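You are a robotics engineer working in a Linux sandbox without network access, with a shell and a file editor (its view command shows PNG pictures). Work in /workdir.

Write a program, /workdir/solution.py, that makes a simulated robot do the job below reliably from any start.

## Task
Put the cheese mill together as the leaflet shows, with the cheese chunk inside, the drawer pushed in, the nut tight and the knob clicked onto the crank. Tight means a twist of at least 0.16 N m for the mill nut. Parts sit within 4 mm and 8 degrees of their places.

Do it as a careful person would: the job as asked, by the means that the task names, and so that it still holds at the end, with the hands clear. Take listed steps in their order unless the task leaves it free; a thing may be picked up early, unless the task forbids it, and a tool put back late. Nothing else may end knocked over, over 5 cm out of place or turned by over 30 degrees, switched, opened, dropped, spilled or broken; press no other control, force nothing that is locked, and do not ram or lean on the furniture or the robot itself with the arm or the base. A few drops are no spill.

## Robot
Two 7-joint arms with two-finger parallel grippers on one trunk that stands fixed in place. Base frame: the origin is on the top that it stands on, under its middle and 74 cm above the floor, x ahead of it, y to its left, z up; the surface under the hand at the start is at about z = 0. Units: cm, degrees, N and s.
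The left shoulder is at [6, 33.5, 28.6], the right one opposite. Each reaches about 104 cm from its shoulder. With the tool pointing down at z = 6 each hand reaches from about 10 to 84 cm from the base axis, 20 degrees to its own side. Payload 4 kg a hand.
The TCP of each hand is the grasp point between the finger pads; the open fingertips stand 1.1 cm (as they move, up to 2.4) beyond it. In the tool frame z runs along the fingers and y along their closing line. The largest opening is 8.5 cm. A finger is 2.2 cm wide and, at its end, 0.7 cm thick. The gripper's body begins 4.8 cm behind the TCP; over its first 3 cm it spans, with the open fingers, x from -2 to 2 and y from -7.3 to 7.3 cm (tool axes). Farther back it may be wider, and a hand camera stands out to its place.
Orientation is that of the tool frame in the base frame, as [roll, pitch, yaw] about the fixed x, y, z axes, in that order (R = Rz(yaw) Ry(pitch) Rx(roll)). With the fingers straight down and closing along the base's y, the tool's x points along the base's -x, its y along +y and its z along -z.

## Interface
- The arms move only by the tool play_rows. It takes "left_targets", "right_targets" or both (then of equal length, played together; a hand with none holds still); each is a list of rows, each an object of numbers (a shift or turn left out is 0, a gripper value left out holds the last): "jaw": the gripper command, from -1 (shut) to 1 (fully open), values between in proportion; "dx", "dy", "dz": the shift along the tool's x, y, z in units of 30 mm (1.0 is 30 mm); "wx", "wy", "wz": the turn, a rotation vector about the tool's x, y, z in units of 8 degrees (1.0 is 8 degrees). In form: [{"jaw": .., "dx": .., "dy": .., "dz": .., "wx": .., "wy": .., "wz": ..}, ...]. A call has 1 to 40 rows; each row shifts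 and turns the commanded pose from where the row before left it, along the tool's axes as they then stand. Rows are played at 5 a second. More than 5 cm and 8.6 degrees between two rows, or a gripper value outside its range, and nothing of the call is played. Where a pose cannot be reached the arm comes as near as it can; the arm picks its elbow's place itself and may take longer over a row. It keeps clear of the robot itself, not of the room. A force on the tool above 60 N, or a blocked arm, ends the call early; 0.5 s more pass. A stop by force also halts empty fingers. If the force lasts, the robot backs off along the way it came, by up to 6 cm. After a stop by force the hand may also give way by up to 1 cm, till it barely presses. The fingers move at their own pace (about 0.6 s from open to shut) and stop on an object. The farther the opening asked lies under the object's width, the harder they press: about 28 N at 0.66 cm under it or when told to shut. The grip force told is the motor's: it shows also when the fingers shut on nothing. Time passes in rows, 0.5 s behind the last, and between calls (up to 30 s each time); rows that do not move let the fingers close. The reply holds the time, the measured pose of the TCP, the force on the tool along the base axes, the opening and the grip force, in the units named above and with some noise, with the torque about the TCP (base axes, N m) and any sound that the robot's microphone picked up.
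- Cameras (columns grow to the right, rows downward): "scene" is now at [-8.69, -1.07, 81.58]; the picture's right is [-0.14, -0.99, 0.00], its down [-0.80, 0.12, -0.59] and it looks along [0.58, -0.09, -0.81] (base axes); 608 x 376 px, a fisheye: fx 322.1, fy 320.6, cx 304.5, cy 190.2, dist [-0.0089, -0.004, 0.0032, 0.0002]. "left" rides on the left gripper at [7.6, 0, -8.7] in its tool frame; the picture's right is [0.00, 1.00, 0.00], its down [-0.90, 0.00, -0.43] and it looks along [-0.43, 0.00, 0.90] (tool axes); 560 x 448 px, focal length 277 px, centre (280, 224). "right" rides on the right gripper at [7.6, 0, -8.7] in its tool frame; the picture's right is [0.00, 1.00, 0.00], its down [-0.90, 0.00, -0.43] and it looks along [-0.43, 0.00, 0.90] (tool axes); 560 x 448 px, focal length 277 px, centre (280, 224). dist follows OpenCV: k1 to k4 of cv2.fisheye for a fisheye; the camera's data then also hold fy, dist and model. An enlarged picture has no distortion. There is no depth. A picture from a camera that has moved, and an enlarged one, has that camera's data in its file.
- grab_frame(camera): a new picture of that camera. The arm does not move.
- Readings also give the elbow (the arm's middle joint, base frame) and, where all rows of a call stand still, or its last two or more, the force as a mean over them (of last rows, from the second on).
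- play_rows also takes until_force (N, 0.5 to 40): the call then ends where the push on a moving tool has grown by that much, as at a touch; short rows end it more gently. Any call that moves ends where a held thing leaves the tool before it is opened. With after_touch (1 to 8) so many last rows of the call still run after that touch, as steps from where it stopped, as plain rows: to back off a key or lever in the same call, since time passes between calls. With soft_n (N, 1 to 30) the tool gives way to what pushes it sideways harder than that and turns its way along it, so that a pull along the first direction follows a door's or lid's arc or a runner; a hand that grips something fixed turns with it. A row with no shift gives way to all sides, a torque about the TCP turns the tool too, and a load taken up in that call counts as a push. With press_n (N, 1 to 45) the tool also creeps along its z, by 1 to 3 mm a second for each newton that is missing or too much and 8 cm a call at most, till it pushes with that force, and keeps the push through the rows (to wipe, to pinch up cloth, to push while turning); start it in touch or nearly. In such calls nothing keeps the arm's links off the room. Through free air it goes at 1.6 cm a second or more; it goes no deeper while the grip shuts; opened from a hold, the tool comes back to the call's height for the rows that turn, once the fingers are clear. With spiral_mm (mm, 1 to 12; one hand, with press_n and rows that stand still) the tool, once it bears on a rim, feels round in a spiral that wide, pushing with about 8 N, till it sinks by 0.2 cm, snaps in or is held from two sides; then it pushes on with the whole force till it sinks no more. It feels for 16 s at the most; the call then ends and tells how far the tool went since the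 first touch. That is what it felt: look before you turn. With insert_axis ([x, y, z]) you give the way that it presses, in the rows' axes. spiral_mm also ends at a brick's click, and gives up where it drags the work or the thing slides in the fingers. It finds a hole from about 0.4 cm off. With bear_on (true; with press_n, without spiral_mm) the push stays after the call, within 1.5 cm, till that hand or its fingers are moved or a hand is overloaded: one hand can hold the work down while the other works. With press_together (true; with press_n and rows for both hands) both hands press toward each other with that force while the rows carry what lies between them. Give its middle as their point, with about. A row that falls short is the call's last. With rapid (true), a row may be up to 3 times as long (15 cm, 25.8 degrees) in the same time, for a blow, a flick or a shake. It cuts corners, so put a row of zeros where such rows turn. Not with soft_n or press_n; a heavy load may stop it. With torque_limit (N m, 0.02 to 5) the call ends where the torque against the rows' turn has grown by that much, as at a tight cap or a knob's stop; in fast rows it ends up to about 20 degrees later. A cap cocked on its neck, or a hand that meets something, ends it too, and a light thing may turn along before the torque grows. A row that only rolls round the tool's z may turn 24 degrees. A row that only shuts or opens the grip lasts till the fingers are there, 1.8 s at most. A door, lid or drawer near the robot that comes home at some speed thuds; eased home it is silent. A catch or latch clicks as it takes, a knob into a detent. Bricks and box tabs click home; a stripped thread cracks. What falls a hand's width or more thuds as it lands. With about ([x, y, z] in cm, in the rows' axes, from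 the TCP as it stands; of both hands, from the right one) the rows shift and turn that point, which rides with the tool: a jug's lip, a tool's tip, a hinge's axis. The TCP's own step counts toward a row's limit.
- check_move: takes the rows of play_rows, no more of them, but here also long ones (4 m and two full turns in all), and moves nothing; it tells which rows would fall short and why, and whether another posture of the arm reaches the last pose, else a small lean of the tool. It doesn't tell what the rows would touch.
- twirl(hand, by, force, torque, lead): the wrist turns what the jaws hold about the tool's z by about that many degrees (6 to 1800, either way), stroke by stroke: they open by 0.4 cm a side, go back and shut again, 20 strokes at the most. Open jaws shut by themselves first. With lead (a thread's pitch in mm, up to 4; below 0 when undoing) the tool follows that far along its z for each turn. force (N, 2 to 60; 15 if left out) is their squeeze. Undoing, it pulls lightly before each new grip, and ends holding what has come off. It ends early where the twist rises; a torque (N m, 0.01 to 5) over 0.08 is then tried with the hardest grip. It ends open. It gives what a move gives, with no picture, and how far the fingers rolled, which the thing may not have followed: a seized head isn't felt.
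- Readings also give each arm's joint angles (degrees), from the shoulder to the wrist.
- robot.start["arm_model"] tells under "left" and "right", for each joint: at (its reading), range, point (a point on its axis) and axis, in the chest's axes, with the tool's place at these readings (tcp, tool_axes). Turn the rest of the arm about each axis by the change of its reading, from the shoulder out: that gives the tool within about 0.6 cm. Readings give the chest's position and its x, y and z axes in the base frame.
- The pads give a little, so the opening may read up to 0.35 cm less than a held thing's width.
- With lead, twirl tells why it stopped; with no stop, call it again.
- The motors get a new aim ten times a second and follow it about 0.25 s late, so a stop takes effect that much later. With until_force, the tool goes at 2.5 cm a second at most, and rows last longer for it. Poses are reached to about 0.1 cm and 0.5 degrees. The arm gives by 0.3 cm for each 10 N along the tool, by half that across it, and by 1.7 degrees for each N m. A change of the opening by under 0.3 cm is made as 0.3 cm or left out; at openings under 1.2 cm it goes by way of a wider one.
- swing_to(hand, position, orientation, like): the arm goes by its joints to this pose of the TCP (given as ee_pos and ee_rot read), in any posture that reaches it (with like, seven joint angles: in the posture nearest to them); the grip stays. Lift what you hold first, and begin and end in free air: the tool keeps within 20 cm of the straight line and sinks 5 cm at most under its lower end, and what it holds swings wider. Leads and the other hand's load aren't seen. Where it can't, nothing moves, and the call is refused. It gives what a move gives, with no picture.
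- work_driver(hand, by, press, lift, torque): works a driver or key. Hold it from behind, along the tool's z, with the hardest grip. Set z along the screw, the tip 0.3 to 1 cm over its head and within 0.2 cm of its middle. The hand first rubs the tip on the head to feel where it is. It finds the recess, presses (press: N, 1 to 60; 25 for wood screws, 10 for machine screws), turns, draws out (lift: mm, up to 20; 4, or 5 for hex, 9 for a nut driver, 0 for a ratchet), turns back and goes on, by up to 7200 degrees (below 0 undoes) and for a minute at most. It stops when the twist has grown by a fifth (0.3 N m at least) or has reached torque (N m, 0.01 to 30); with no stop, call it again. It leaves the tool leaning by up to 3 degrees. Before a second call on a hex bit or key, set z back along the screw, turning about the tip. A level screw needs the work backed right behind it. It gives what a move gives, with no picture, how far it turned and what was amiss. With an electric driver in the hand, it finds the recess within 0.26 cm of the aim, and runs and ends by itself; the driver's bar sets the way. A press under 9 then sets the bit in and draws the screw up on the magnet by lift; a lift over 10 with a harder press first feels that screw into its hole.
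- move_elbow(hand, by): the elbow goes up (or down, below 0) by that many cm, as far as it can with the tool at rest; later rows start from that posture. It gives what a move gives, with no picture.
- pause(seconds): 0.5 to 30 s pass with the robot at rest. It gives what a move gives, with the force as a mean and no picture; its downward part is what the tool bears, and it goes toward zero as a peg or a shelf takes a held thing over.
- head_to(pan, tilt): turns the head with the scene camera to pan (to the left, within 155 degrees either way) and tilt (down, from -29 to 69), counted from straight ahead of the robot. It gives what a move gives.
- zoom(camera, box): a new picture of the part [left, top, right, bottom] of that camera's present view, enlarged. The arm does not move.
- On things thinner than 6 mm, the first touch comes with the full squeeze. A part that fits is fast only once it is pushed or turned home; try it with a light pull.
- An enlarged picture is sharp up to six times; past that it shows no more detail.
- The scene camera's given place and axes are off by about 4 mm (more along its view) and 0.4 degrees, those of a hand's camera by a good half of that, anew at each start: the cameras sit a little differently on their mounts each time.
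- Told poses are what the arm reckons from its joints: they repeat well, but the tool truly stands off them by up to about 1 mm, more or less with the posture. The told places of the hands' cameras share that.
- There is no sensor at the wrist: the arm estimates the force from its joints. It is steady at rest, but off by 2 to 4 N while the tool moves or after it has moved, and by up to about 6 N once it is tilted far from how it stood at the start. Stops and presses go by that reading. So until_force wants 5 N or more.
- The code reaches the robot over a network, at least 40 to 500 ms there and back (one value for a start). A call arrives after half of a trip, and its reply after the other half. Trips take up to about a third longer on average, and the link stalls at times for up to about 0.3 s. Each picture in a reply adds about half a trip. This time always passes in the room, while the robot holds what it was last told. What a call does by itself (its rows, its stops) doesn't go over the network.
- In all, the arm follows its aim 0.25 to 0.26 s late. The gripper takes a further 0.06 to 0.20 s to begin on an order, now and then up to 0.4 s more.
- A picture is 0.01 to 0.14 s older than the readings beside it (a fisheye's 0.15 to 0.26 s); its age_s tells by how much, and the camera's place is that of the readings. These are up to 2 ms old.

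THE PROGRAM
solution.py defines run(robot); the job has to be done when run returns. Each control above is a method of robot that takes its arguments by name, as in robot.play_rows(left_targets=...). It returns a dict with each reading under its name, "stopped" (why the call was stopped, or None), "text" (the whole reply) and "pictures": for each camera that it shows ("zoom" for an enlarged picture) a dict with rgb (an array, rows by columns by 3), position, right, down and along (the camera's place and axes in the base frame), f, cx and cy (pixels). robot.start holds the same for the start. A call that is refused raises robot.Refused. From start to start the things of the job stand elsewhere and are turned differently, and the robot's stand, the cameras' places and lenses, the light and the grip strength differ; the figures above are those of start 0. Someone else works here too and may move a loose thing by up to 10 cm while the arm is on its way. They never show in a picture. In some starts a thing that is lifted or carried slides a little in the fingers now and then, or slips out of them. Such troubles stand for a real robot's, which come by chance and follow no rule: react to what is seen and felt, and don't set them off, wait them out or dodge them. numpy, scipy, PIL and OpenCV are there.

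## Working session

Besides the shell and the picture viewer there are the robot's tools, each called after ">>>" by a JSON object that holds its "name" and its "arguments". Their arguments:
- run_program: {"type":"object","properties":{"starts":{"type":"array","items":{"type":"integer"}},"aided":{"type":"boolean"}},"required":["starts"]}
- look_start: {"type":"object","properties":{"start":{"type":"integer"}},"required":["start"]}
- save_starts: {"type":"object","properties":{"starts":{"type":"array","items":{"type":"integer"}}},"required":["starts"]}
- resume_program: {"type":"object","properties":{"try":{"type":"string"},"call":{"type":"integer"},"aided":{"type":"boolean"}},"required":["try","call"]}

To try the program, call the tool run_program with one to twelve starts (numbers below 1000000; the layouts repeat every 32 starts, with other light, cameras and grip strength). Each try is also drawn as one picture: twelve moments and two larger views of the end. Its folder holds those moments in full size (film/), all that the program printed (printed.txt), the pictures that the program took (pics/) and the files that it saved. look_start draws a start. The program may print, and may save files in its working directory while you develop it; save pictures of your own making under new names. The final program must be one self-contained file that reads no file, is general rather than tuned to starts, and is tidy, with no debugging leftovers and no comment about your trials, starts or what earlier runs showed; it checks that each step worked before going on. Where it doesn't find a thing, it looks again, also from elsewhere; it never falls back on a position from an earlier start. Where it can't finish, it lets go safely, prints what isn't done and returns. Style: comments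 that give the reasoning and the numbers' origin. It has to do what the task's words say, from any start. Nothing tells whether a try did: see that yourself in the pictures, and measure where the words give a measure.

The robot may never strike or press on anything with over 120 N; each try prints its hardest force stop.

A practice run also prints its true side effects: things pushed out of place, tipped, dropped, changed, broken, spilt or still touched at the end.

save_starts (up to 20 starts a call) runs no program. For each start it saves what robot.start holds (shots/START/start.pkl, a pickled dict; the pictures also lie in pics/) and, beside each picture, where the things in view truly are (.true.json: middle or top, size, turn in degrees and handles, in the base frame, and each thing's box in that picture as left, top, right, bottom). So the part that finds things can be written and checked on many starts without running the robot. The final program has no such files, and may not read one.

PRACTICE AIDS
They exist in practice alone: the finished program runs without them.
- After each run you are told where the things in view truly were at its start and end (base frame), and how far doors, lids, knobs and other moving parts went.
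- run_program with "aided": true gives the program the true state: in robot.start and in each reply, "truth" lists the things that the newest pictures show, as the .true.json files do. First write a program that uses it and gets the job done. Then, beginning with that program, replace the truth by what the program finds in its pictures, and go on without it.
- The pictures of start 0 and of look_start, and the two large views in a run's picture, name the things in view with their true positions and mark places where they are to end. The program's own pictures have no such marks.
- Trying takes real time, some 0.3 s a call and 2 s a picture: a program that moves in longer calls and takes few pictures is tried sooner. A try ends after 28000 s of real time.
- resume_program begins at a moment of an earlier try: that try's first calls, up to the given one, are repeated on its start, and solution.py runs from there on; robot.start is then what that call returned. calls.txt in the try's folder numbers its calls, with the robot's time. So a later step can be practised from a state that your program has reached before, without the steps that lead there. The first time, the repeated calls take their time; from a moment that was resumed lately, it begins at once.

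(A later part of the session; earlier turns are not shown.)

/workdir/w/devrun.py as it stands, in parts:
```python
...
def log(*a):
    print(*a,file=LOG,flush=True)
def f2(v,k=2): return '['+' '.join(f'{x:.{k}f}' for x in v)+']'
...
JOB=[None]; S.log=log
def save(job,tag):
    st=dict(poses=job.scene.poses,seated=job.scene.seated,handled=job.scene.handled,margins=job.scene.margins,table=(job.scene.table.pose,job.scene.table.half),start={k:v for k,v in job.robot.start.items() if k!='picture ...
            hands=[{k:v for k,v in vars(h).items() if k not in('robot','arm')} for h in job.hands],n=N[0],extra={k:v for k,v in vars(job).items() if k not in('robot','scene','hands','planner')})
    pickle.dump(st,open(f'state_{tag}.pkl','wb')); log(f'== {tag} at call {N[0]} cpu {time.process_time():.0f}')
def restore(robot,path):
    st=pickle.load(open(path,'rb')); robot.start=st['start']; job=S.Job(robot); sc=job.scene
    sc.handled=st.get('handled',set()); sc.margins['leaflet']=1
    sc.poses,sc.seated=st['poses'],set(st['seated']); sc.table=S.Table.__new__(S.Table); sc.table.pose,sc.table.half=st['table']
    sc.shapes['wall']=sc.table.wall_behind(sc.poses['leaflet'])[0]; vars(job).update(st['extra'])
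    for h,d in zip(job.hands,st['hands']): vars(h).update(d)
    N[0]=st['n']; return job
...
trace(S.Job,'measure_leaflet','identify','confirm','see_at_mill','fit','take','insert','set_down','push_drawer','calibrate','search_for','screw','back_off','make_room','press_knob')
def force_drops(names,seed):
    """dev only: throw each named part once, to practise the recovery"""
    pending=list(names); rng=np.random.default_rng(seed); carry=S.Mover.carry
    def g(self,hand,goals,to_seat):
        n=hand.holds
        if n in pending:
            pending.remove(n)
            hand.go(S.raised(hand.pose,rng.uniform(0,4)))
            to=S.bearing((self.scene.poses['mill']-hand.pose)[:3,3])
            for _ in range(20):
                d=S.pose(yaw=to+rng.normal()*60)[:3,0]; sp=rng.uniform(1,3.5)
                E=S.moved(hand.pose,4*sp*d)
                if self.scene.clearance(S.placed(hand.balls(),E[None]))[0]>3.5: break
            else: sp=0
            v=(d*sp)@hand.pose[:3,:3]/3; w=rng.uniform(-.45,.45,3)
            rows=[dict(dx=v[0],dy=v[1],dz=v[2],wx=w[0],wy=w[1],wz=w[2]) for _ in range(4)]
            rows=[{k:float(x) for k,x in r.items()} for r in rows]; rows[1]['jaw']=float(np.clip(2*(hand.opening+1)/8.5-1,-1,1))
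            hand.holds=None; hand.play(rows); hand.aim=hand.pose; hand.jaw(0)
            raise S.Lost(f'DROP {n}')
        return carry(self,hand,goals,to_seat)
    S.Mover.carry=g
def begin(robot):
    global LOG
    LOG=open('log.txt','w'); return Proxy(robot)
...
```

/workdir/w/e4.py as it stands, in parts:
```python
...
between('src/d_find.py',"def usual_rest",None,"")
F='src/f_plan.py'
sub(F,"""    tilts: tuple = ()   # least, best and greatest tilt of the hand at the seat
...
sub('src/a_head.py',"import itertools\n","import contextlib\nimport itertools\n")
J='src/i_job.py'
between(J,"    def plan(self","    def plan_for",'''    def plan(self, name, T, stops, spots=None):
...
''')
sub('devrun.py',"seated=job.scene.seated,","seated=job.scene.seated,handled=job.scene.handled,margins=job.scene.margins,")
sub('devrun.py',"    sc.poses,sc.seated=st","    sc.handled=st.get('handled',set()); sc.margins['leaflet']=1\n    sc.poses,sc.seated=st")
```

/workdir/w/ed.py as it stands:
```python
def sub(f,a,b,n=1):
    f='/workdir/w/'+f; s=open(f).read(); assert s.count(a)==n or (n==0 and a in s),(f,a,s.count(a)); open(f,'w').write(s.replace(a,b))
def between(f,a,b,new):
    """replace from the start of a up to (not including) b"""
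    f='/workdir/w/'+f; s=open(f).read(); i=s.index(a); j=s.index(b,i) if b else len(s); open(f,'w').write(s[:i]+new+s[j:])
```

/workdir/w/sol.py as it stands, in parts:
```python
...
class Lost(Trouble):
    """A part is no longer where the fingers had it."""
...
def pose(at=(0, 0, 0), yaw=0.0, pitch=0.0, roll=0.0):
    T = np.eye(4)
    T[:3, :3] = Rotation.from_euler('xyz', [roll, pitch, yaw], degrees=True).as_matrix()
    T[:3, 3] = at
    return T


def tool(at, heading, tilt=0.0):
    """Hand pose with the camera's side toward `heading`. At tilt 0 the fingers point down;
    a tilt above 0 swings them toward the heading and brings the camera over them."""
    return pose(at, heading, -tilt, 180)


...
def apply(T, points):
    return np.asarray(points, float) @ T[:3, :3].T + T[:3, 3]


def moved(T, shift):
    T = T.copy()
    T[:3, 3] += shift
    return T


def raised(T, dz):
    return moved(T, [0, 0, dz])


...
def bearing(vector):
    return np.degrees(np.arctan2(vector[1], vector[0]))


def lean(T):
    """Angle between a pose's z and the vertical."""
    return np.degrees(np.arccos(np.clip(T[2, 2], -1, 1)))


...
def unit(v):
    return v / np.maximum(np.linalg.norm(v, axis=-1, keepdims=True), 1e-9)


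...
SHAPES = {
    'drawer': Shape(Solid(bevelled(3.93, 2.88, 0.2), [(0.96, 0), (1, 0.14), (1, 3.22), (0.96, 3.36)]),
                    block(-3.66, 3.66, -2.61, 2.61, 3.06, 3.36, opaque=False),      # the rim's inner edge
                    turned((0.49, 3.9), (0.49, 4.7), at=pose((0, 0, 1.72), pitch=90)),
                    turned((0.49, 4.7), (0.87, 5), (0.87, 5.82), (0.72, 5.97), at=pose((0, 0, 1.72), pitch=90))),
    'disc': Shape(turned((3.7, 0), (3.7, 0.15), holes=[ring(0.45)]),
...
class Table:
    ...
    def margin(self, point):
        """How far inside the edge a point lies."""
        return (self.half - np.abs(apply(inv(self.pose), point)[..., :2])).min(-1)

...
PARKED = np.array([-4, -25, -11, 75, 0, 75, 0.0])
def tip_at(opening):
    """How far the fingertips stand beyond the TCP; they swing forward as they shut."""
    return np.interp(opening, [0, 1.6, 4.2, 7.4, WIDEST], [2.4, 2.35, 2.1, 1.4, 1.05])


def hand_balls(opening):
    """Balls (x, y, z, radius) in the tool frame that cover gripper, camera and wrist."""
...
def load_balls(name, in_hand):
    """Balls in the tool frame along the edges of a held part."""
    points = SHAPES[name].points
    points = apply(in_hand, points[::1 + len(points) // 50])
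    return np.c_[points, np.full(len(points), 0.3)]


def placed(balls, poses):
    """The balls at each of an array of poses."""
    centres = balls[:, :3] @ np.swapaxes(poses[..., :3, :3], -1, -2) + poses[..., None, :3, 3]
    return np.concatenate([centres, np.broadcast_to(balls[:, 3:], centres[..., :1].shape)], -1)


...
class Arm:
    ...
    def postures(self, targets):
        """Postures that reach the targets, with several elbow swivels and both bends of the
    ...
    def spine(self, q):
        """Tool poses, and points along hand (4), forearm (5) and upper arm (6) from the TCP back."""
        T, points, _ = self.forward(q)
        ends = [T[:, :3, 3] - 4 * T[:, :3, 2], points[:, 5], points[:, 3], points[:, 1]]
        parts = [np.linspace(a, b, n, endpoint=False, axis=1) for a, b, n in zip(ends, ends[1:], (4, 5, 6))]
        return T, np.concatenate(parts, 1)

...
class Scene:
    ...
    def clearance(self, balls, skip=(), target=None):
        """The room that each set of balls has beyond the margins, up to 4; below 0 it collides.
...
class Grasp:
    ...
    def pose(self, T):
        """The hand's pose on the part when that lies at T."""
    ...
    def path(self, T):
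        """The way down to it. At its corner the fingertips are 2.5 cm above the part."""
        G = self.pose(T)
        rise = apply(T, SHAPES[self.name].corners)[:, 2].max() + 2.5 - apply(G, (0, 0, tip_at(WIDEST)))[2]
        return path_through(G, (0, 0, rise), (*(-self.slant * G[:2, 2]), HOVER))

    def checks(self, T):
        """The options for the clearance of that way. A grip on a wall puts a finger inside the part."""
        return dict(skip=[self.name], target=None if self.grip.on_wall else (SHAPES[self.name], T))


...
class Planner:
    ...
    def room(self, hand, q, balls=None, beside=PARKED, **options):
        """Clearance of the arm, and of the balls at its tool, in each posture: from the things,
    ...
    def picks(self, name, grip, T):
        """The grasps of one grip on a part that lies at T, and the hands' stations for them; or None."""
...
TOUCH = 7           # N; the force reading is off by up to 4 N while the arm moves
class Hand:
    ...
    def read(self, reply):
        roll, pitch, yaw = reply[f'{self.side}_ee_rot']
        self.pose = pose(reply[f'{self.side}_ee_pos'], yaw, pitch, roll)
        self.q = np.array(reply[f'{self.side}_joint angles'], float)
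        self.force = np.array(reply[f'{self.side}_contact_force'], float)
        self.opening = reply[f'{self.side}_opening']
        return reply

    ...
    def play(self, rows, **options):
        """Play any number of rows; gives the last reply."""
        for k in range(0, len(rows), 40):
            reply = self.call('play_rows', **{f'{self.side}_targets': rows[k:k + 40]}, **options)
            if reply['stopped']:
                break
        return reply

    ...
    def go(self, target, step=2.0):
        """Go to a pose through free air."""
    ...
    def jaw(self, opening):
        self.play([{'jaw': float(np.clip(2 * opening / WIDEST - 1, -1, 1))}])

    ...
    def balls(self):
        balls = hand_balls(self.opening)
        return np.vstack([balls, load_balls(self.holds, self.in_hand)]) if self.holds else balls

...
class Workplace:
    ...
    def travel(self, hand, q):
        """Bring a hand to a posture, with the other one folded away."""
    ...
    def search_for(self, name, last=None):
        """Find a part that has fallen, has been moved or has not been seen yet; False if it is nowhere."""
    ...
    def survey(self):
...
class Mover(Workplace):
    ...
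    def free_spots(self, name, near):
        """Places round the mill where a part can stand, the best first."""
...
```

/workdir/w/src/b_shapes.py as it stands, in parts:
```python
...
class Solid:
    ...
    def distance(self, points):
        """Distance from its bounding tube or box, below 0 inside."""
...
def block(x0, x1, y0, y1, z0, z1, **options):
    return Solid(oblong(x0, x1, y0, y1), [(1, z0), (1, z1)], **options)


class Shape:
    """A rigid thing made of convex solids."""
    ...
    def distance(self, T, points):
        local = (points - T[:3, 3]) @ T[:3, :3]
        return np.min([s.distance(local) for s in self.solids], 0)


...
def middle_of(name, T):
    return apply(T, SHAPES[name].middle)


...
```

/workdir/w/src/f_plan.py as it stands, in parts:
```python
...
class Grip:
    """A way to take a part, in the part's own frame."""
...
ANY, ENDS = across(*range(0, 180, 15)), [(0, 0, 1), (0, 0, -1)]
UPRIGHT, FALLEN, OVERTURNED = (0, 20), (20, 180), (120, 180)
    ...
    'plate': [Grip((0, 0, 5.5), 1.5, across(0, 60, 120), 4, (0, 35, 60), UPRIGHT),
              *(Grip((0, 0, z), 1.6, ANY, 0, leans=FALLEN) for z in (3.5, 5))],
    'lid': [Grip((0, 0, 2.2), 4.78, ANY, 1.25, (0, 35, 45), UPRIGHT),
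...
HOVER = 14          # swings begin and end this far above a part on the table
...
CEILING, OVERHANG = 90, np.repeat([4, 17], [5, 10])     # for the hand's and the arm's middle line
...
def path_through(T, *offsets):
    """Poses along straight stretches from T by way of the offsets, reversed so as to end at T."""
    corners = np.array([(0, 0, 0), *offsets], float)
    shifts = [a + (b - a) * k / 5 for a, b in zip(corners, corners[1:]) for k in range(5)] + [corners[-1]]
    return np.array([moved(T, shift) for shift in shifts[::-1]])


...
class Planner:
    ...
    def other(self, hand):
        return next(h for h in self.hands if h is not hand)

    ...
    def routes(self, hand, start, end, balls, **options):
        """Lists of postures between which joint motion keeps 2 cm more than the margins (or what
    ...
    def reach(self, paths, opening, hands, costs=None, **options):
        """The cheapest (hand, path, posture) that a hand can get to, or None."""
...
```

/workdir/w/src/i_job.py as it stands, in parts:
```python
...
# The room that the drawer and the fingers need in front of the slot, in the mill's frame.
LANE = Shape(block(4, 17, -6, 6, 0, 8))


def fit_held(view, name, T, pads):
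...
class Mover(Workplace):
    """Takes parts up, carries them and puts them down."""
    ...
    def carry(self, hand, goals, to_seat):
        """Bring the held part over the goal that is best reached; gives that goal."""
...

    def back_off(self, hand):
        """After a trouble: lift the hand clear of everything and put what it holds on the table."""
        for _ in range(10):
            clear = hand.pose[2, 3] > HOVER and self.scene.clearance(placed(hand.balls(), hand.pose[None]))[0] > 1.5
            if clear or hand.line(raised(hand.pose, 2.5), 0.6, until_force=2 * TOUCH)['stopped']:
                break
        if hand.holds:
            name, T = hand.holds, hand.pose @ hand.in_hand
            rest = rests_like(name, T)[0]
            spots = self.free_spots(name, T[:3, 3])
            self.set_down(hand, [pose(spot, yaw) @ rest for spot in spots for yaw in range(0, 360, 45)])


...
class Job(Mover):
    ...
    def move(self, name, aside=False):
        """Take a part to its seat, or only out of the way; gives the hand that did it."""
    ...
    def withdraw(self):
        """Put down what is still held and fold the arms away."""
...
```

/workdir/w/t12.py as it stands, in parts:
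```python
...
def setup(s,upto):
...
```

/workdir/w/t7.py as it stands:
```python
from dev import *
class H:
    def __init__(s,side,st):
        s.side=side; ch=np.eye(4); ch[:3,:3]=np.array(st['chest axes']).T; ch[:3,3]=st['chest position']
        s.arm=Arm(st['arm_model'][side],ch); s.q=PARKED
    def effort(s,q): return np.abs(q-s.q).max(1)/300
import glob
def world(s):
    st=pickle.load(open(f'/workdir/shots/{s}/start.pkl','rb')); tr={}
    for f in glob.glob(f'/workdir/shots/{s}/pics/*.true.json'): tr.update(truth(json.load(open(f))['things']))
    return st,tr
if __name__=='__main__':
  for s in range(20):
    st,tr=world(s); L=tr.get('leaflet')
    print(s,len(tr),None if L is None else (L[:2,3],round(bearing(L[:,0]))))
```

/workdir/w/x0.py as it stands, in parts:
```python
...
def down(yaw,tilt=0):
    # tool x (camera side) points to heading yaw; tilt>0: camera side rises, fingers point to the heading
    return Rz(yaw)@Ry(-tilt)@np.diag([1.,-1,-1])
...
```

```bash
cd /workdir/w; cat t12.py | head -30; cat > t41.py <<'E'
from t12 import *
n='plate'; W,sc=setup(18,n)
spot=W.free_spots(n,sc.poses['mill'][:3,3])[0]; T=sc.poses[n]=pose(spot,10)@RESTS[n][1]
print(spot)
for grip in GRIPS[n][1:]:
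    for line in grip.lines:
        if abs(T[2,:3]@line)<.15:
            print(grip.point,[round(float(sc.clearance(placed(hand_balls(grip.opening),Grasp(n,grip,line,t,0).path(T)),**Grasp(n,grip,line,t,0).checks(T)).min()),1) for t in sorted(TILTS)])
    print(W.planner.picks(n,grip,T) is not None)
E
python3 t41.py
```

```text
from t7 import *
class Fake:
    def __init__(s,st): s.start=st
def setup(s,upto):
    st,_=world(s); P,table,tr=pickle.load(open(f'/tmp/scene{s}.pkl','rb'))
    W=Job(Fake(st)); sc=W.scene; sc.poses.update(P); sc.table=table; sc.shapes['wall']=table.wall_behind(P['leaflet'])[0]
    for n in ORDER:
        if n in tr and n in ('cheese','knob'): sc.poses[n]=tr[n]
    for h in W.hands: h.q=PARKED
    sc.margins['leaflet']=1
    if 'leaflet' in tr: sc.poses['leaflet']=tr['leaflet']
    for n in ORDER[:ORDER.index(upto)]: sc.poses[n]=sc.seat(n); sc.seated.add(n)
    return W,sc
if __name__=='__main__':
  for a in sys.argv[1:]:
    s,n=a.split(':'); W,sc=setup(int(s),n); T=sc.poses[n]
    print(a,T[:3,3],'yaw',round(bearing(T[:,2 if n=='knob' else 0])),'mill',sc.poses['mill'][:2,3])
    for g in GRIPS[n]:
      line=''
      for li,l in enumerate(g.lines):
        if abs(T[2,:3]@l)>.15: continue
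        for t in TILTS:
            if g.on_wall and abs(t)>20: continue
            gr=Grasp(n,g,l,t,10*(abs(t)>=20)); path=gr.path(T); B=placed(hand_balls(g.opening),path)
            room=sc.clearance(B,**gr.checks(T)).min()
            if room<=0:
                who=[o for o in sc.poses if o!=n and sc.clearance(B,skip=[k for k in sc.poses if k!=o]).min()<=0]
                line+=f' {li}/{t}:'+('tab' if len(who)>8 else ''.join(w[:2] for w in who[:2]))+f'{room:.1f}'
            else:
                st=W.planner.stations(path[None],g.opening,W.hands,**gr.checks(T))
[77.53 -3.01  0.01]
(0, 0, 3.5) [-3.1, -2.9, -1.0, -0.5, 0.1, 0.3, 0.3, 0.3, 0.3, 0.3]
(0, 0, 3.5) [0.3, 0.3, 0.3, 0.3, 0.1, -0.5, -1.0, -0.8, -2.7, -5.2]
False
(0, 0, 5) [-2.7, -2.0, -0.1, 0.3, 0.3, 0.3, 0.3, 0.3, 0.3, 0.3]
(0, 0, 5) [0.3, 0.3, 0.3, 0.3, 0.3, 0.3, -0.1, -0.6, -1.6, -4.8]
False
```

```bash
cd /workdir/w; cat >> t41.py <<'E'
grip=GRIPS[n][2]; print(lean(T),[round(abs(T[2,:3]@l),2) for l in grip.lines])
for line in grip.lines:
  if abs(T[2,:3]@line)<.15:
    for t in (0,20,-20):
        g=Grasp(n,grip,line,t,0); path=g.path(T)
        load=placed(load_balls(n,np.eye(4)),path@inv(path[-1:])@T); print(t,sc.clearance(load+[0,0,.5,0],skip=[n]))
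        for h in W.hands:
            i,q=h.arm.postures(path[:1]); print(h.side,len(q),W.planner.room(h,q,**g.checks(T)) if len(q) else '')
print({k:v[:2,3].round() for k,v in sc.poses.items()})
E
python3 t41.py | tail -22
```

```text
(0, 0, 5) [0.3, 0.3, 0.3, 0.3, 0.3, 0.3, -0.1, -0.6, -1.6, -4.8]
False
111.2 [np.float64(0.81), np.float64(0.81), np.float64(0.66), np.float64(0.66), np.float64(0.47), np.float64(0.47), np.float64(0.24), np.float64(0.24), np.float64(0.0), np.float64(0.0), np.float64(0.24), np.float64(0.24), np.float64(0.47), np.float64(0.47), np.float64(0.66), np.float64(0.66), np.float64(0.81), np.float64(0.81), np.float64(0.9), np.float64(0.9), np.float64(0.93), np.float64(0.93), np.float64(0.9), np.float64(0.9)]
0 [4. 4. 4. 4. 4. 4. 4. 4. 4. 4. 4.]
left 0 
right 0 
20 [4. 4. 4. 4. 4. 4. 4. 4. 4. 4. 4.]
left 0 
right 0 
-20 [4. 4. 4. 4. 4. 4. 4. 4. 4. 4. 4.]
left 0 
right 9 [4. 4. 4. 4. 4. 4. 4. 4. 4.]
0 [4. 4. 4. 4. 4. 4. 4. 4. 4. 4. 4.]
left 0 
right 0 
20 [4. 4. 4. 4. 4. 4. 4. 4. 4. 4. 4.]
left 0 
right 8 [4. 4. 4. 4. 4. 4. 4. 4.]
-20 [4. 4. 4. 4. 4. 4. 4. 4. 4. 4. 4.]
left 0 
right 0 
{'post': array([0., 0.]), 'head': array([0., 0.]), 'left foot': array([ 6., 33.]), 'right foot': array([  6., -33.]), 'mill': array([61., -3.]), 'leaflet': array([ 54., -17.]), 'wall': array([ 61., -43.]), 'cheese': array([59., -3.]), 'nut': array([ 27., -16.]), 'lid': array([37., 18.]), 'knob': array([39., -2.]), 'disc': array([61., -3.]), 'crank': array([44.,  6.]), 'plate': array([75., -4.]), 'drawer': array([61., -3.]), 'barrel': array([61., -3.])}
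```

```bash
cd /workdir/w; cat > e5.py <<'E'
from ed import *
sub('src/f_plan.py',"""              *(Grip((0, 0, z), 1.6, ANY, 0, leans=FALLEN) for z in (3.5, 5))],""","""              *(Grip((0, 0, z), width, ANY, 0, leans=FALLEN) for z, width in ((3.5, 1.6), (5, 1.6), (0.4, 6.3)))],""")
between('src/i_job.py',"    def back_off(self, hand):","    def back_off",'''    def nudge(self, name):
        """Push a part that no grasp reaches toward the open, with the shut fingertips; False if no hand can."""
        scene, T = self.scene, self.scene.poses[name]
        middle, points = middle_of(name, T), apply(T, SHAPES[name].points)
        paths, costs, ends = [], [], []
        for angle in range(0, 360, 30):
            way = pose(yaw=angle)[:3, 0]
            room = scene.clearance(np.c_[points, np.zeros(len(points))] + np.outer([0, 3, NUDGE], [*way, 0])[:, None]
                                   + [0, 0, 0.5, 0], skip=[name])
            if room.min() < min(room[0], 0) - 0.3 or scene.table.margin(middle + NUDGE * way) < 10:
                continue
            # The fingertips come down 2 cm behind it, at the height of its middle or less.
            behind = middle * [1, 1, 0] + way * (((points - middle) @ way).min() - 2) + [0, 0, np.clip(middle[2], 0.5, 2)]
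            for heading, tilt in itertools.product(range(0, 360, 30), (0, 20, 35, 50)):
                start = tool(behind + [0, 0, 1.1 * np.sin(np.radians(tilt))], heading, tilt) @ pose((0, 0, -tip_at(0)))
                path = path_through(moved(start, (NUDGE + 1) * way), -(NUDGE + 1) * way,
                                    -(NUDGE + 1) * way + [0, 0, HOVER])
                # Nothing but the fingertips may meet it on the way down.
                if SHAPES[name].distance(T, placed(hand_balls(0), path[:6])[..., :3].reshape(-1, 3)).min() > 0.7:
                    paths.append(path)
                    costs.append(np.linalg.norm(middle + NUDGE * way - scene.poses['mill'][:3, 3]) / 5 - room[-1] / 2)
        choice = paths and self.planner.reach(paths, 0, self.hands, costs, skip=[name])
        if not choice:
            return False
        hand, path, q = choice
        hand.jaw(0)
        self.travel(hand, q)
        if not hand.line(path[5], 0.5, until_force=TOUCH)['stopped']:
            hand.line(path[-1], 0.3, until_force=TOUCH + 3)
        scene.handled.add(name)
        hand.go(moved(hand.pose, unit((path[5] - path[-1])[:3, 3])), 0.5)
        self.back_off(hand)
        return True

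''')
sub('src/i_job.py',"""LANE = Shape(block(4, 17, -6, 6, 0, 8))
""","""LANE = Shape(block(4, 17, -6, 6, 0, 8))
NUDGE = 7       # how far a part is pushed out of a spot where no grasp reaches it
""")
E
echo skip; cat > e6.py <<'E'
from ed import *
sub('src/f_plan.py',"""              *(Grip((0, 0, z), 1.6, ANY, 0, leans=FALLEN) for z in (3.5, 5))],""","""              *(Grip((0, 0, z), width, ANY, 0, leans=FALLEN) for z, width in ((3.5, 1.6), (5, 1.6), (0.4, 6.3)))],""")
between('devrun.py','def force_drops','def begin','''def throw(self,hand,rng):
    """dev only: throw the held part, to practise the recovery"""
    n=hand.holds
    hand.go(S.raised(hand.pose,rng.uniform(-8,3)))
    to=S.bearing((self.scene.poses['mill']-hand.pose)[:3,3])
    for _ in range(20):
        d=S.pose(yaw=to+rng.normal()*90)[:3,0]; sp=rng.uniform(.5,3)
        if self.scene.clearance(S.placed(hand.balls(),np.array([S.moved(hand.pose,k*sp*d) for k in (1,2,3,4)]))).min()>2: break
    else: sp=0
    v=(d*sp)@hand.pose[:3,:3]/3; w=rng.uniform(-.45,.45,3)*(sp>0)
    rows=[dict(dx=v[0],dy=v[1],dz=v[2],wx=w[0],wy=w[1],wz=w[2]) for _ in range(4)]
    rows=[{k:float(x) for k,x in r.items()} for r in rows]; rows[1]['jaw']=float(np.clip(2*(hand.opening+1)/8.5-1,-1,1))
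    hand.holds=None; hand.play(rows); hand.aim=hand.pose; hand.jaw(0)
def force_drops(names,seed):
    pending=list(names); rng=np.random.default_rng(seed); carry=S.Mover.carry
    def g(self,hand,goals,to_seat):
        n=hand.holds
        if n in pending:
            pending.remove(n); throw(self,hand,rng)
            raise S.Lost(f'DROP {n}')
        return carry(self,hand,goals,to_seat)
    S.Mover.carry=g
class Done(Exception): pass
def practise(robot,names,rounds=3,seed=0,resume=None):
    """throw each part some times; a recovery counts when the part is again held by its seat grip"""
    robot=begin(robot); rng=np.random.default_rng(seed+int(abs(robot.start["left_ee_pos"][0])*100))
    def insert(self,hand): raise Done(hand)
    S.Job.insert=insert
    if resume:
        now=robot.start; job=restore(robot,resume)
        for h in job.hands: h.read(now)
    else: job=S.Job(robot); job.survey()
    JOB[0]=job; k=0
    for name in names:
        hand=None
        for r in range(rounds+1):
            try:
                if hand:
                    throw(job,hand,rng); k+=1; job.last=hand.pose@hand.in_hand; save(job,f'{k}{name}')
                if hand or (resume and name not in job.scene.poses):
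                    if hand: job.back_off(hand)
                    job.search_for(name,job.last)
                    if name in job.scene.poses: T=job.scene.poses[name]; log(f'@@ lies lean {S.lean(T):.0f} at {f2(S.middle_of(name,T),1)}'+(f' err {np.linalg.norm(S.middle_of(name,T)-S.middle_of(name,TRUTH[name])):.1f}' if name in TRUTH else ''))
                job.move(name)
            except Done as d: hand=d.args[0]; log('@@ ok')
            except Exception as e:
                log(traceback.format_exc()); log('@@ FAILED',repr(e)[:100]); job.withdraw(); hand=None; break
        if hand:
            try: job.back_off(hand); job.back_off(hand)
            except S.Trouble as e: log('@@ end trouble',e)
    job.withdraw()
''')
E
python3 e6.py; sh build.sh
cat > pm.sh <<'E'
# summary of practice runs: pm.sh 026
for d in /workdir/runs/$1_start*; do echo "== $(basename $d)"; grep -E '^(!!|< False|== |@@|> take|> search_for|> make_room|> nudge)|REFUSED|stopped \(.*(blocked|force above)' $d/log.txt | sed -E 's/^== ([0-9a-z]+) at call ([0-9]+).*/~\1#\2/; s/^#([0-9]+) .*(REFUSED|stopped .{35}).*/#\1 \2/; s/Trouble in //; s/^> take [a-z]+ (.)[a-z]+ (w[0-9.]+) tilt (-?[0-9]+) slant [0-9]+ seat (.).*/\1\2t\3\4/; s/^> search_for.*/S/; s/^< False/no/; s/^@@ //; s/lies lean //; s/ at \[/[/' | cut -c1-80 | uniq | tr '\n' ' ' | sed 's/~/\n/g' | tail -n +${2:-1}; echo; done
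E
cat > /workdir/solution.py <<'E'
import sys
sys.path.insert(0,'/workdir/w')
import devrun
def run(robot):
    devrun.practise(robot,['disc','plate','crank','lid'],3)
E
```

```text
skip
```

>>> {"name": "run_program", "arguments": {"starts": [2,14,18,6], "aided": true}}

```text
start 2: the program crashed; ended at 2 s after 2 calls; force stops 0; side effects: none; picture: runs/026_start2/film.png
truly, at the start (base frame, cm): mill drawer middle [24.3, 38.6, 1.7], turned 79.0 degrees; grating disc middle [39.9, 22.6, 0.8], turned 171.0 degrees; cheese chunk middle [43.3, 34.7, 1.7], turned 122.0 degrees; mill barrel middle [25.1, -12.1, 3.5], turned -16.0 degrees; press plate middle [41.3, 11.5, 3.3], turned 74.0 degrees; mill lid middle [54.2, -24.7, 1.3], turned -34.0 degrees; mill crank middle [14.9, -23.8, 0.9], turned 148.0 degrees; crank knob middle [34.6, -23.7, 1.3], turned -32.0 degrees; mill nut middle [17.9, 13.0, 0.7], turned -91.0 degrees; leaflet middle [58.8, 8.4, 13.3], turned -91.0 degrees
truly, at the end (base frame, cm): mill drawer middle [24.3, 38.6, 1.7], turned 79.0 degrees; grating disc middle [39.9, 22.6, 0.8], turned 171.0 degrees; cheese chunk middle [43.3, 34.7, 1.7], turned 122.0 degrees; mill barrel middle [25.1, -12.1, 3.5], turned -16.0 degrees; press plate middle [41.3, 11.5, 3.3], turned 74.0 degrees; mill lid middle [54.2, -24.7, 1.3], turned -34.0 degrees; mill crank middle [14.9, -23.8, 0.9], turned 148.0 degrees; crank knob middle [34.6, -23.7, 1.3], turned -32.0 degrees; mill nut middle [17.9, 13.0, 0.7], turned -91.0 degrees; leaflet middle [58.8, 8.4, 13.3], turned -91.0 degrees
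Traceback (most recent call last):
  File "solution.py", line 5, in run
    devrun.practise(robot,['disc','plate','crank','lid'],3)
    ~~~~~~~~~~~~~~~^^^^^^^^^^^^^^^^^^^^^^^^^^^^^^^^^^^^^^^^
  File "/workdir/w/devrun.py", line 130, in practise
    else: job=S.Job(robot); job.survey()
                            ~~~~~~~~~~^^
  File "/workdir/w/sol.py", line 1489, in survey
    views = self.head_views(0, 58)
  File "/workdir/w/sol.py", line 1336, in head_views
    self.travel(hand, PARKED)
    ~~~~~~~~~~~^^^^^^^^^^^^^^
  File "/workdir/w/sol.py", line 1321, in travel
    route = next(itertools.islice(self.planner.routes(hand, hand.q, q, hand.balls(), beside=other.q),
  File "/workdir/w/sol.py", line 1008, in routes
    need = min(2.0, self.room(hand, np.array([start, end]), balls, **options).min()) - 0.4
                    ~~~~~~~~~^^^^^^^^^^^^^^^^^^^^^^^^^^^^^^^^^^^^^^^^^^^^^^^^
  File "/workdir/w/sol.py", line 973, in room
    within = np.minimum(self.scene.table.margin(spine) + OVERHANG, CEILING - spine[..., 2]).min(1)
                        ^^^^^^^^^^^^^^^^^^^^^^^
AttributeError: 'NoneType' object has no attribute 'margin'

start 14: the program crashed; ended at 3 s after 2 calls; force stops 0; side effects: none; picture: runs/026_start14/film.png
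truly, at the start (base frame, cm): mill drawer middle [21.1, 34.4, 1.7], turned -157.0 degrees; grating disc middle [45.1, 35.0, 0.8], turned -29.0 degrees; cheese chunk middle [11.9, 3.7, 1.7], turned -178.0 degrees; mill barrel middle [26.0, 19.6, 3.5], turned -70.0 degrees; press plate middle [32.7, -32.8, 3.3], turned 8.0 degrees; mill lid middle [11.6, -6.7, 1.3], turned -37.0 degrees; mill crank middle [18.6, -27.1, 0.9], turned 172.0 degrees; crank knob middle [32.1, -25.7, 1.3], turned 71.0 degrees; mill nut middle [2.3, -11.6, 0.7], turned -59.0 degrees; leaflet middle [53.4, 4.7, 13.3], turned -89.0 degrees
truly, at the end (base frame, cm): mill drawer middle [21.1, 34.4, 1.7], turned -157.0 degrees; grating disc middle [45.1, 35.0, 0.8], turned -29.0 degrees; cheese chunk middle [11.9, 3.7, 1.7], turned -178.0 degrees; mill barrel middle [26.0, 19.6, 3.5], turned -70.0 degrees; press plate middle [32.7, -32.8, 3.3], turned 8.0 degrees; mill lid middle [11.6, -6.7, 1.3], turned -37.0 degrees; mill crank middle [18.6, -27.1, 0.9], turned 172.0 degrees; crank knob middle [32.1, -25.7, 1.3], turned 71.0 degrees; mill nut middle [2.3, -11.6, 0.7], turned -59.0 degrees; leaflet middle [53.4, 4.7, 13.3], turned -89.0 degrees
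Traceback (most recent call last):
  File "solution.py", line 5, in run
    devrun.practise(robot,['disc','plate','crank','lid'],3)
    ~~~~~~~~~~~~~~~^^^^^^^^^^^^^^^^^^^^^^^^^^^^^^^^^^^^^^^^
  File "/workdir/w/devrun.py", line 130, in practise
    else: job=S.Job(robot); job.survey()
                            ~~~~~~~~~~^^
  File "/workdir/w/sol.py", line 1489, in survey
    views = self.head_views(0, 58)
  File "/workdir/w/sol.py", line 1336, in head_views
    self.travel(hand, PARKED)
    ~~~~~~~~~~~^^^^^^^^^^^^^^
  File "/workdir/w/sol.py", line 1321, in travel
    route = next(itertools.islice(self.planner.routes(hand, hand.q, q, hand.balls(), beside=other.q),
  File "/workdir/w/sol.py", line 1008, in routes
    need = min(2.0, self.room(hand, np.array([start, end]), balls, **options).min()) - 0.4
                    ~~~~~~~~~^^^^^^^^^^^^^^^^^^^^^^^^^^^^^^^^^^^^^^^^^^^^^^^^
  File "/workdir/w/sol.py", line 973, in room
    within = np.minimum(self.scene.table.margin(spine) + OVERHANG, CEILING - spine[..., 2]).min(1)
                        ^^^^^^^^^^^^^^^^^^^^^^^
AttributeError: 'NoneType' object has no attribute 'margin'

start 18: the program crashed; ended at 3 s after 2 calls; force stops 0; side effects: none; picture: runs/026_start18/film.png
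truly, at the start (base frame, cm): mill drawer middle [73.2, 12.0, 1.7], turned -118.0 degrees; grating disc middle [96.1, 3.2, 0.8], turned -15.0 degrees; cheese chunk middle [71.2, -0.3, 1.7], turned 10.0 degrees; mill barrel middle [81.8, -5.1, 3.5], turned -90.0 degrees; press plate middle [60.7, 13.9, 3.3], turned 13.0 degrees; mill lid middle [36.9, 18.8, 1.3], turned -111.0 degrees; mill crank middle [40.8, 7.9, 0.9], turned 147.0 degrees; crank knob middle [37.1, -1.8, 1.3], turned 176.0 degrees; mill nut middle [25.9, -15.9, 0.7], turned -57.0 degrees; leaflet middle [54.7, -26.5, 13.3], turned -176.0 degrees
truly, at the end (base frame, cm): mill drawer middle [73.2, 12.0, 1.7], turned -118.0 degrees; grating disc middle [96.1, 3.2, 0.8], turned -15.0 degrees; cheese chunk middle [71.2, -0.3, 1.7], turned 10.0 degrees; mill barrel middle [81.8, -5.1, 3.5], turned -90.0 degrees; press plate middle [60.7, 13.9, 3.3], turned 13.0 degrees; mill lid middle [36.9, 18.8, 1.3], turned -111.0 degrees; mill crank middle [40.8, 7.9, 0.9], turned 147.0 degrees; crank knob middle [37.1, -1.8, 1.3], turned 176.0 degrees; mill nut middle [25.9, -15.9, 0.7], turned -57.0 degrees; leaflet middle [54.7, -26.5, 13.3], turned -176.0 degrees
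Traceback (most recent call last):
  File "solution.py", line 5, in run
    devrun.practise(robot,['disc','plate','crank','lid'],3)
    ~~~~~~~~~~~~~~~^^^^^^^^^^^^^^^^^^^^^^^^^^^^^^^^^^^^^^^^
  File "/workdir/w/devrun.py", line 130, in practise
    else: job=S.Job(robot); job.survey()
                            ~~~~~~~~~~^^
  File "/workdir/w/sol.py", line 1489, in survey
    views = self.head_views(0, 58)
  File "/workdir/w/sol.py", line 1336, in head_views
    self.travel(hand, PARKED)
    ~~~~~~~~~~~^^^^^^^^^^^^^^
  File "/workdir/w/sol.py", line 1321, in travel
    route = next(itertools.islice(self.planner.routes(hand, hand.q, q, hand.balls(), beside=other.q),
  File "/workdir/w/sol.py", line 1008, in routes
    need = min(2.0, self.room(hand, np.array([start, end]), balls, **options).min()) - 0.4
                    ~~~~~~~~~^^^^^^^^^^^^^^^^^^^^^^^^^^^^^^^^^^^^^^^^^^^^^^^^
  File "/workdir/w/sol.py", line 973, in room
    within = np.minimum(self.scene.table.margin(spine) + OVERHANG, CEILING - spine[..., 2]).min(1)
                        ^^^^^^^^^^^^^^^^^^^^^^^
AttributeError: 'NoneType' object has no attribute 'margin'

start 6: the program crashed; ended at 2 s after 2 calls; force stops 0; side effects: none; picture: runs/026_start6/film.png
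truly, at the start (base frame, cm): mill drawer middle [25.9, 17.8, 1.7], turned 24.0 degrees; grating disc middle [28.1, 36.2, 0.8], turned 3.0 degrees; cheese chunk middle [46.8, 2.6, 1.7], turned -88.0 degrees; mill barrel middle [42.1, 19.7, 3.5], turned -30.0 degrees; press plate middle [34.9, -17.0, 3.3], turned 45.0 degrees; mill lid middle [13.9, -8.5, 1.3], turned -135.0 degrees; mill crank middle [17.9, -27.8, 0.9], turned 130.0 degrees; crank knob middle [27.6, -37.3, 1.3], turned -71.0 degrees; mill nut middle [16.2, 13.0, 0.7], turned 81.0 degrees; leaflet middle [60.7, -1.7, 13.3], turned -88.0 degrees
truly, at the end (base frame, cm): mill drawer middle [25.9, 17.8, 1.7], turned 24.0 degrees; grating disc middle [28.1, 36.2, 0.8], turned 3.0 degrees; cheese chunk middle [46.8, 2.6, 1.7], turned -88.0 degrees; mill barrel middle [42.1, 19.7, 3.5], turned -30.0 degrees; press plate middle [34.9, -17.0, 3.3], turned 45.0 degrees; mill lid middle [13.9, -8.5, 1.3], turned -135.0 degrees; mill crank middle [17.9, -27.8, 0.9], turned 130.0 degrees; crank knob middle [27.6, -37.3, 1.3], turned -71.0 degrees; mill nut middle [16.2, 13.0, 0.7], turned 81.0 degrees; leaflet middle [60.7, -1.7, 13.3], turned -88.0 degrees
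Traceback (most recent call last):
  File "solution.py", line 5, in run
    devrun.practise(robot,['disc','plate','crank','lid'],3)
    ~~~~~~~~~~~~~~~^^^^^^^^^^^^^^^^^^^^^^^^^^^^^^^^^^^^^^^^
  File "/workdir/w/devrun.py", line 130, in practise
    else: job=S.Job(robot); job.survey()
                            ~~~~~~~~~~^^
  File "/workdir/w/sol.py", line 1489, in survey
    views = self.head_views(0, 58)
  File "/workdir/w/sol.py", line 1336, in head_views
    self.travel(hand, PARKED)
    ~~~~~~~~~~~^^^^^^^^^^^^^^
  File "/workdir/w/sol.py", line 1321, in travel
    route = next(itertools.islice(self.planner.routes(hand, hand.q, q, hand.balls(), beside=other.q),
  File "/workdir/w/sol.py", line 1008, in routes
    need = min(2.0, self.room(hand, np.array([start, end]), balls, **options).min()) - 0.4
                    ~~~~~~~~~^^^^^^^^^^^^^^^^^^^^^^^^^^^^^^^^^^^^^^^^^^^^^^^^
  File "/workdir/w/sol.py", line 973, in room
    within = np.minimum(self.scene.table.margin(spine) + OVERHANG, CEILING - spine[..., 2]).min(1)
                        ^^^^^^^^^^^^^^^^^^^^^^^
AttributeError: 'NoneType' object has no attribute 'margin'
```

```bash
cd /workdir/w; cat > e6.py <<'E'
from ed import *
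sub('src/f_plan.py',"""        within = np.minimum(self.scene.table.margin(spine) + OVERHANG, CEILING - spine[..., 2]).min(1)
""","""        within = (CEILING - spine[..., 2]).min(1)
        if self.scene.table:
            within = np.minimum(within, (self.scene.table.margin(spine) + OVERHANG).min(1))
""")
E
python3 e6.py; sh build.sh; cat > smoke.py <<'E'
"""offline: can both arms park from the start posture of each saved start"""
from t7 import *
import glob
for s in range(20):
    st=pickle.load(open(f'/workdir/shots/{s}/start.pkl','rb'))
    class F: start=st
    W=Job(F()); print(s,[len(next(W.planner.routes(h,h.q,PARKED,h.balls(),beside=W.planner.other(h).q if h.side=='left' else PARKED),[])) for h in W.hands],end=' ')
E
python3 smoke.py
```

```text
0 [1, 1] 1 [1, 1] 2 [1, 1] 3 [1, 1] 4 [1, 1] 5 [1, 1] 6 [1, 1] 7 [1, 1] 8 [1, 1] 9 [1, 1] 10 [1, 1] 11 [1, 1] 12 [1, 1] 13 [1, 1] 14 [1, 1] 15 [1, 1] 16 [1, 1] 17 [1, 1] 18 [1, 1] 19 [1, 1] 
```

>>> {"name": "run_program", "arguments": {"starts": [2,14,18,6], "aided": true}}

```text
start 2: the program ran to its end; ended at 1415 s after 726 calls; force stops 0; side effects: mill disc was dropped, not set down; mill lid was dropped, not set down; mill crank was dropped, not set down; picture: runs/027_start2/film.png
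truly, at the start (base frame, cm): mill drawer middle [24.3, 38.6, 1.7], turned 79.0 degrees; grating disc middle [39.9, 22.6, 0.8], turned 171.0 degrees; cheese chunk middle [43.3, 34.7, 1.7], turned 122.0 degrees; mill barrel middle [25.1, -12.1, 3.5], turned -16.0 degrees; press plate middle [41.3, 11.5, 3.3], turned 74.0 degrees; mill lid middle [54.2, -24.7, 1.3], turned -34.0 degrees; mill crank middle [14.9, -23.8, 0.9], turned 148.0 degrees; crank knob middle [34.6, -23.7, 1.3], turned -32.0 degrees; mill nut middle [17.9, 13.0, 0.7], turned -91.0 degrees; leaflet middle [58.8, 8.4, 13.3], turned -91.0 degrees
truly, at the end (base frame, cm): mill drawer middle [24.3, 38.6, 1.7], turned 79.0 degrees; grating disc middle [33.0, 27.0, 0.8], turned 158.0 degrees; cheese chunk middle [43.3, 34.7, 1.7], turned 122.0 degrees; mill barrel middle [25.1, -12.1, 3.5], turned -16.0 degrees; press plate middle [38.1, 10.4, 3.8], turned 100.0 degrees; mill lid middle [49.0, -21.8, 1.3], turned -14.0 degrees; mill crank middle [11.3, -15.8, 0.9], turned -90.0 degrees; crank knob middle [34.6, -23.7, 1.3], turned -32.0 degrees; mill nut middle [17.9, 13.0, 0.7], turned -91.0 degrees

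start 14: the program ran to its end; ended at 1157 s after 581 calls; force stops 0; side effects: mill crank was dropped, not set down; mill disc was dropped, not set down; picture: runs/027_start14/film.png
truly, at the start (base frame, cm): mill drawer middle [21.1, 34.4, 1.7], turned -157.0 degrees; grating disc middle [45.1, 35.0, 0.8], turned -29.0 degrees; cheese chunk middle [11.9, 3.7, 1.7], turned -178.0 degrees; mill barrel middle [26.0, 19.6, 3.5], turned -70.0 degrees; press plate middle [32.7, -32.8, 3.3], turned 8.0 degrees; mill lid middle [11.6, -6.7, 1.3], turned -37.0 degrees; mill crank middle [18.6, -27.1, 0.9], turned 172.0 degrees; crank knob middle [32.1, -25.7, 1.3], turned 71.0 degrees; mill nut middle [2.3, -11.6, 0.7], turned -59.0 degrees; leaflet middle [53.4, 4.7, 13.3], turned -89.0 degrees
truly, at the end (base frame, cm): mill drawer middle [21.1, 34.4, 1.7], turned -157.0 degrees; grating disc middle [38.3, 31.6, 0.8], turned -59.0 degrees; cheese chunk middle [11.9, 3.7, 1.7], turned -178.0 degrees; mill barrel middle [26.0, 19.6, 3.5], turned -70.0 degrees; press plate middle [47.4, -26.8, 3.3], turned -60.0 degrees; mill lid middle [16.0, -8.8, 1.8], turned -65.0 degrees; mill crank middle [19.3, -26.6, 0.9], turned 141.0 degrees; crank knob middle [32.1, -25.7, 1.3], turned 71.0 degrees; mill nut middle [2.3, -11.6, 0.7], turned -59.0 degrees
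Trying again: there is no free way for the left arm.
Trying again: there is no free way for the left arm.
Trying again: there is no free way for the left arm.
Trying again: there is no free way for the left arm.
Trying again: there is no free way for the left arm.
Trying again: there is no free way for the left arm.
Trying again: there is no free way for the left arm.
Trying again: there is no free way for the left arm.
Trying again: there is no free way for the left arm.
Trying again: there is no free way for the left arm.
Trying again: there is no free way for the left arm.
Trying again: there is no free way for the left arm.
While clearing away: there is no free way for the left arm.
While clearing away: there is no free way for the left arm.

start 18: the program ran to its end; ended at 1747 s after 817 calls; force stops 0; side effects: mill disc was dropped, not set down; mill lid was dropped, not set down; mill crank was dropped, not set down; picture: runs/027_start18/film.png
truly, at the start (base frame, cm): mill drawer middle [73.2, 12.0, 1.7], turned -118.0 degrees; grating disc middle [96.1, 3.2, 0.8], turned -15.0 degrees; cheese chunk middle [71.2, -0.3, 1.7], turned 10.0 degrees; mill barrel middle [81.8, -5.1, 3.5], turned -90.0 degrees; press plate middle [60.7, 13.9, 3.3], turned 13.0 degrees; mill lid middle [36.9, 18.8, 1.3], turned -111.0 degrees; mill crank middle [40.8, 7.9, 0.9], turned 147.0 degrees; crank knob middle [37.1, -1.8, 1.3], turned 176.0 degrees; mill nut middle [25.9, -15.9, 0.7], turned -57.0 degrees; leaflet middle [54.7, -26.5, 13.3], turned -176.0 degrees
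truly, at the end (base frame, cm): mill drawer middle [82.1, 13.1, 1.7], turned -92.0 degrees; grating disc middle [94.8, -2.2, 0.8], turned -17.0 degrees; cheese chunk middle [73.5, -0.1, 0.9], turned -96.0 degrees; mill barrel middle [83.6, -4.6, 3.7], turned 133.0 degrees; press plate middle [76.6, -0.7, 1.9], turned 165.0 degrees; mill lid middle [38.1, 13.0, 1.3], turned -105.0 degrees; mill crank middle [51.6, 22.8, 0.9], turned -134.0 degrees; crank knob middle [37.1, -1.8, 1.3], turned 176.0 degrees; mill nut middle [25.9, -15.9, 0.7], turned -57.0 degrees
Trying again: the barrel slipped out of the fingers.
Trying again: the crank slipped out of the fingers.

start 6: the program ran to its end; ended at 900 s after 533 calls; force stops 0; side effects: mill crank was dropped, not set down; mill lid was dropped, not set down; picture: runs/027_start6/film.png
truly, at the start (base frame, cm): mill drawer middle [25.9, 17.8, 1.7], turned 24.0 degrees; grating disc middle [28.1, 36.2, 0.8], turned 3.0 degrees; cheese chunk middle [46.8, 2.6, 1.7], turned -88.0 degrees; mill barrel middle [42.1, 19.7, 3.5], turned -30.0 degrees; press plate middle [34.9, -17.0, 3.3], turned 45.0 degrees; mill lid middle [13.9, -8.5, 1.3], turned -135.0 degrees; mill crank middle [17.9, -27.8, 0.9], turned 130.0 degrees; crank knob middle [27.6, -37.3, 1.3], turned -71.0 degrees; mill nut middle [16.2, 13.0, 0.7], turned 81.0 degrees; leaflet middle [60.7, -1.7, 13.3], turned -88.0 degrees
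truly, at the end (base frame, cm): mill drawer middle [25.4, 17.6, 1.7], turned 24.0 degrees; grating disc middle [43.5, -31.3, 0.8], turned -158.0 degrees; cheese chunk middle [46.8, 2.6, 1.7], turned -88.0 degrees; mill barrel middle [41.2, 25.8, 3.5], turned -15.0 degrees; press plate middle [28.3, -16.0, 3.3], turned -13.0 degrees; mill lid middle [43.1, -13.7, 1.3], turned -90.0 degrees; mill crank middle [17.0, -22.0, 0.9], turned -135.0 degrees; crank knob middle [27.6, -37.3, 1.3], turned -71.0 degrees; mill nut middle [16.2, 13.0, 0.7], turned 81.0 degrees
```

```bash
cd /workdir; sh w/pm.sh 027 | cut -c1-420
```

```text
== 027_start14
lw1.6t45T ok 
1disc#45 S 0[48.3 35.6 0.7] err 0.1 lw1.6t45T ok 
2disc#71 S 0[48.4 38.0 0.7] err 0.1 lw1.6t45T ok 
3disc#105 S 0[43.9 37.6 0.8] err 0.1 lw1.6t45T ok lw1.5t35T no lw1.5t20T ok 
4plate#156 S 0[39.7 -31.3 3.2] err 0.1 rw1.5t35T ok 
5plate#183 S 0[39.5 -28.6 3.3] err 0.0 rw1.5t35T ok 
6plate#207 S 0[45.4 -27.7 3.2] err 0.1 rw1.5t35T ok lw2.85t0T ok 
7crank#261 S 0[19.6 -30.3 0.9] err 0.1 lw2.85t0T ok 
8crank#285 S 0[20.7 -33.5 0.9] err 0.0 lw2.85t10T ok 
9crank#309 S 0[22.0 -33.4 0.9] err 0.0 lw2.85t10T ok !! set_down : the crank slipped out of the fingers !! back_off : the crank slipped out of the fingers end trouble the crank slipped out of the fingers lw4.78t35T ok 
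10lid#353 S 0[14.7 -7.1 1.3] err 0.1 lw4.78t35T ok 
11lid#378 S no S !! search_for : there is no free way for the left arm S !! search_for : there is no free way for the left arm S !! search_for : there is no free way for the left arm S !! search_for : there is no free way for the left arm S !! search_for : there is no free way for the left arm S !! search_for : there is no free way for the left arm S !! search_for : there is no free way for the left arm S !! search_f
== 027_start18
lw1.6t45T ok 
1disc#48 S 0[88.8 2.0 0.7] err 0.2 lw1.6t45T no lw1.6t45T no > make_room disc  lw7.4t35F !! take : the barrel slipped out of the fingers S no S no rw7.4t35F no rw7.4t35F > make_room disc  S > make_room disc  S > make_room disc  S > make_room disc  S > make_room disc  S > make_room disc  S > make_room disc  S > make_room disc  S > make_room disc  S FAILED Trouble('the disc could not be brought to its place') lw1.5t20T
2plate#330 S 0[66.2 12.7 3.2] err 0.1 > make_room plate  lw5.8t20F lw1.5t35T ok 
3plate#379 S no S no S no FAILED Trouble('the plate could not be found') rw2.85t0T ok 
4crank#590 S 174[49.0 7.3 0.6] err 0.1 lw1.3t60F lw2.85t0T !! take : the crank slipped out of the fingers S lw2.85t0T ok 
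5crank#663 S 0[52.3 23.0 0.9] err 0.1 lw2.85t0T ok 
6crank#687 S 0[52.0 21.8 0.9] err 0.1 lw2.85t0T ok rw4.78t20T ok 
7lid#733 S 0[34.4 13.3 1.3] err 0.0 rw4.78t35T ok 
8lid#758 S 0[34.8 14.6 1.3] err 0.0 rw4.78t10T ok 
9lid#783 S 0[34.8 14.2 1.3] err 0.1 rw4.78t35T ok 
== 027_start2
rw1.6t45T ok 
1disc#44 S 0[41.5 25.8 0.7] err 0.1 rw1.6t45T ok 
2disc#73 S 0[38.3 23.2 0.8] err 0.1 rw1.6t45T ok 
3disc#98 S 0[37.4 20.9 0.8] err 0.0 rw1.6t35T ok rw1.5t20T ok 
4plate#146 S no S no S no FAILED Trouble('the plate could not be found') lw2.85t0T ok 
5crank#380 S 0[15.3 -20.1 0.9] err 0.1 lw2.85t0T ok 
6crank#407 S no #438 REFUSED no S no lw1.03t10F lw2.85t0T ok 
7crank#594 S 0[13.2 -12.5 0.9] err 0.1 lw2.85t0T ok lw4.78t20T ok 
8lid#640 S 0[51.5 -26.4 1.3] err 0.1 rw4.78t35T ok 
9lid#670 S 0[48.9 -23.8 1.3] err 0.1 rw4.78t35T ok 
10lid#694 S 0[47.3 -23.2 1.4] err 0.1 rw4.78t35T ok 
== 027_start6
rw1.6t45T ok 
1disc#46 S 0[24.8 31.3 0.7] err 0.1 rw1.6t45T ok 
2disc#71 S 0[29.3 26.9 0.7] err 0.1 rw1.6t35T ok 
3disc#96 S 146[29.2 20.6 1.3] err 1.5 > make_room disc  rw7.4t10F rw7.4t0F rw7.4t-35F no rw1.6t35T ok rw1.5t35T ok 
4plate#192 S 0[32.2 -10.8 3.3] err 0.0 rw1.5t20T ok 
5plate#216 S 0[28.3 -10.3 3.2] err 0.1 rw1.5t35T ok 
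6plate#246 S 0[24.6 -17.0 3.2] err 0.1 rw1.5t35T ok lw2.85t0T ok 
7crank#295 S no 90[21.6 -24.2 1.1] err 0.1 lw1.03t0F lw2.85t0T ok 
8crank#357 S 4[26.6 -21.4 1.1] err 0.2 lw1.3t0F lw2.85t0T ok 
9crank#404 S 0[18.7 -20.7 0.9] err 0.2 lw2.85t0T ok lw4.78t10T ok 
10lid#451 S 0[16.0 -6.8 1.4] err 0.2 lw4.78t35T ok 
11lid#476 S 0[20.9 -10.1 1.3] err 0.1 lw4.78t10T ok 
12lid#501 S 0[15.6 -3.7 1.3] err 0.1 lw4.78t35T ok 
```

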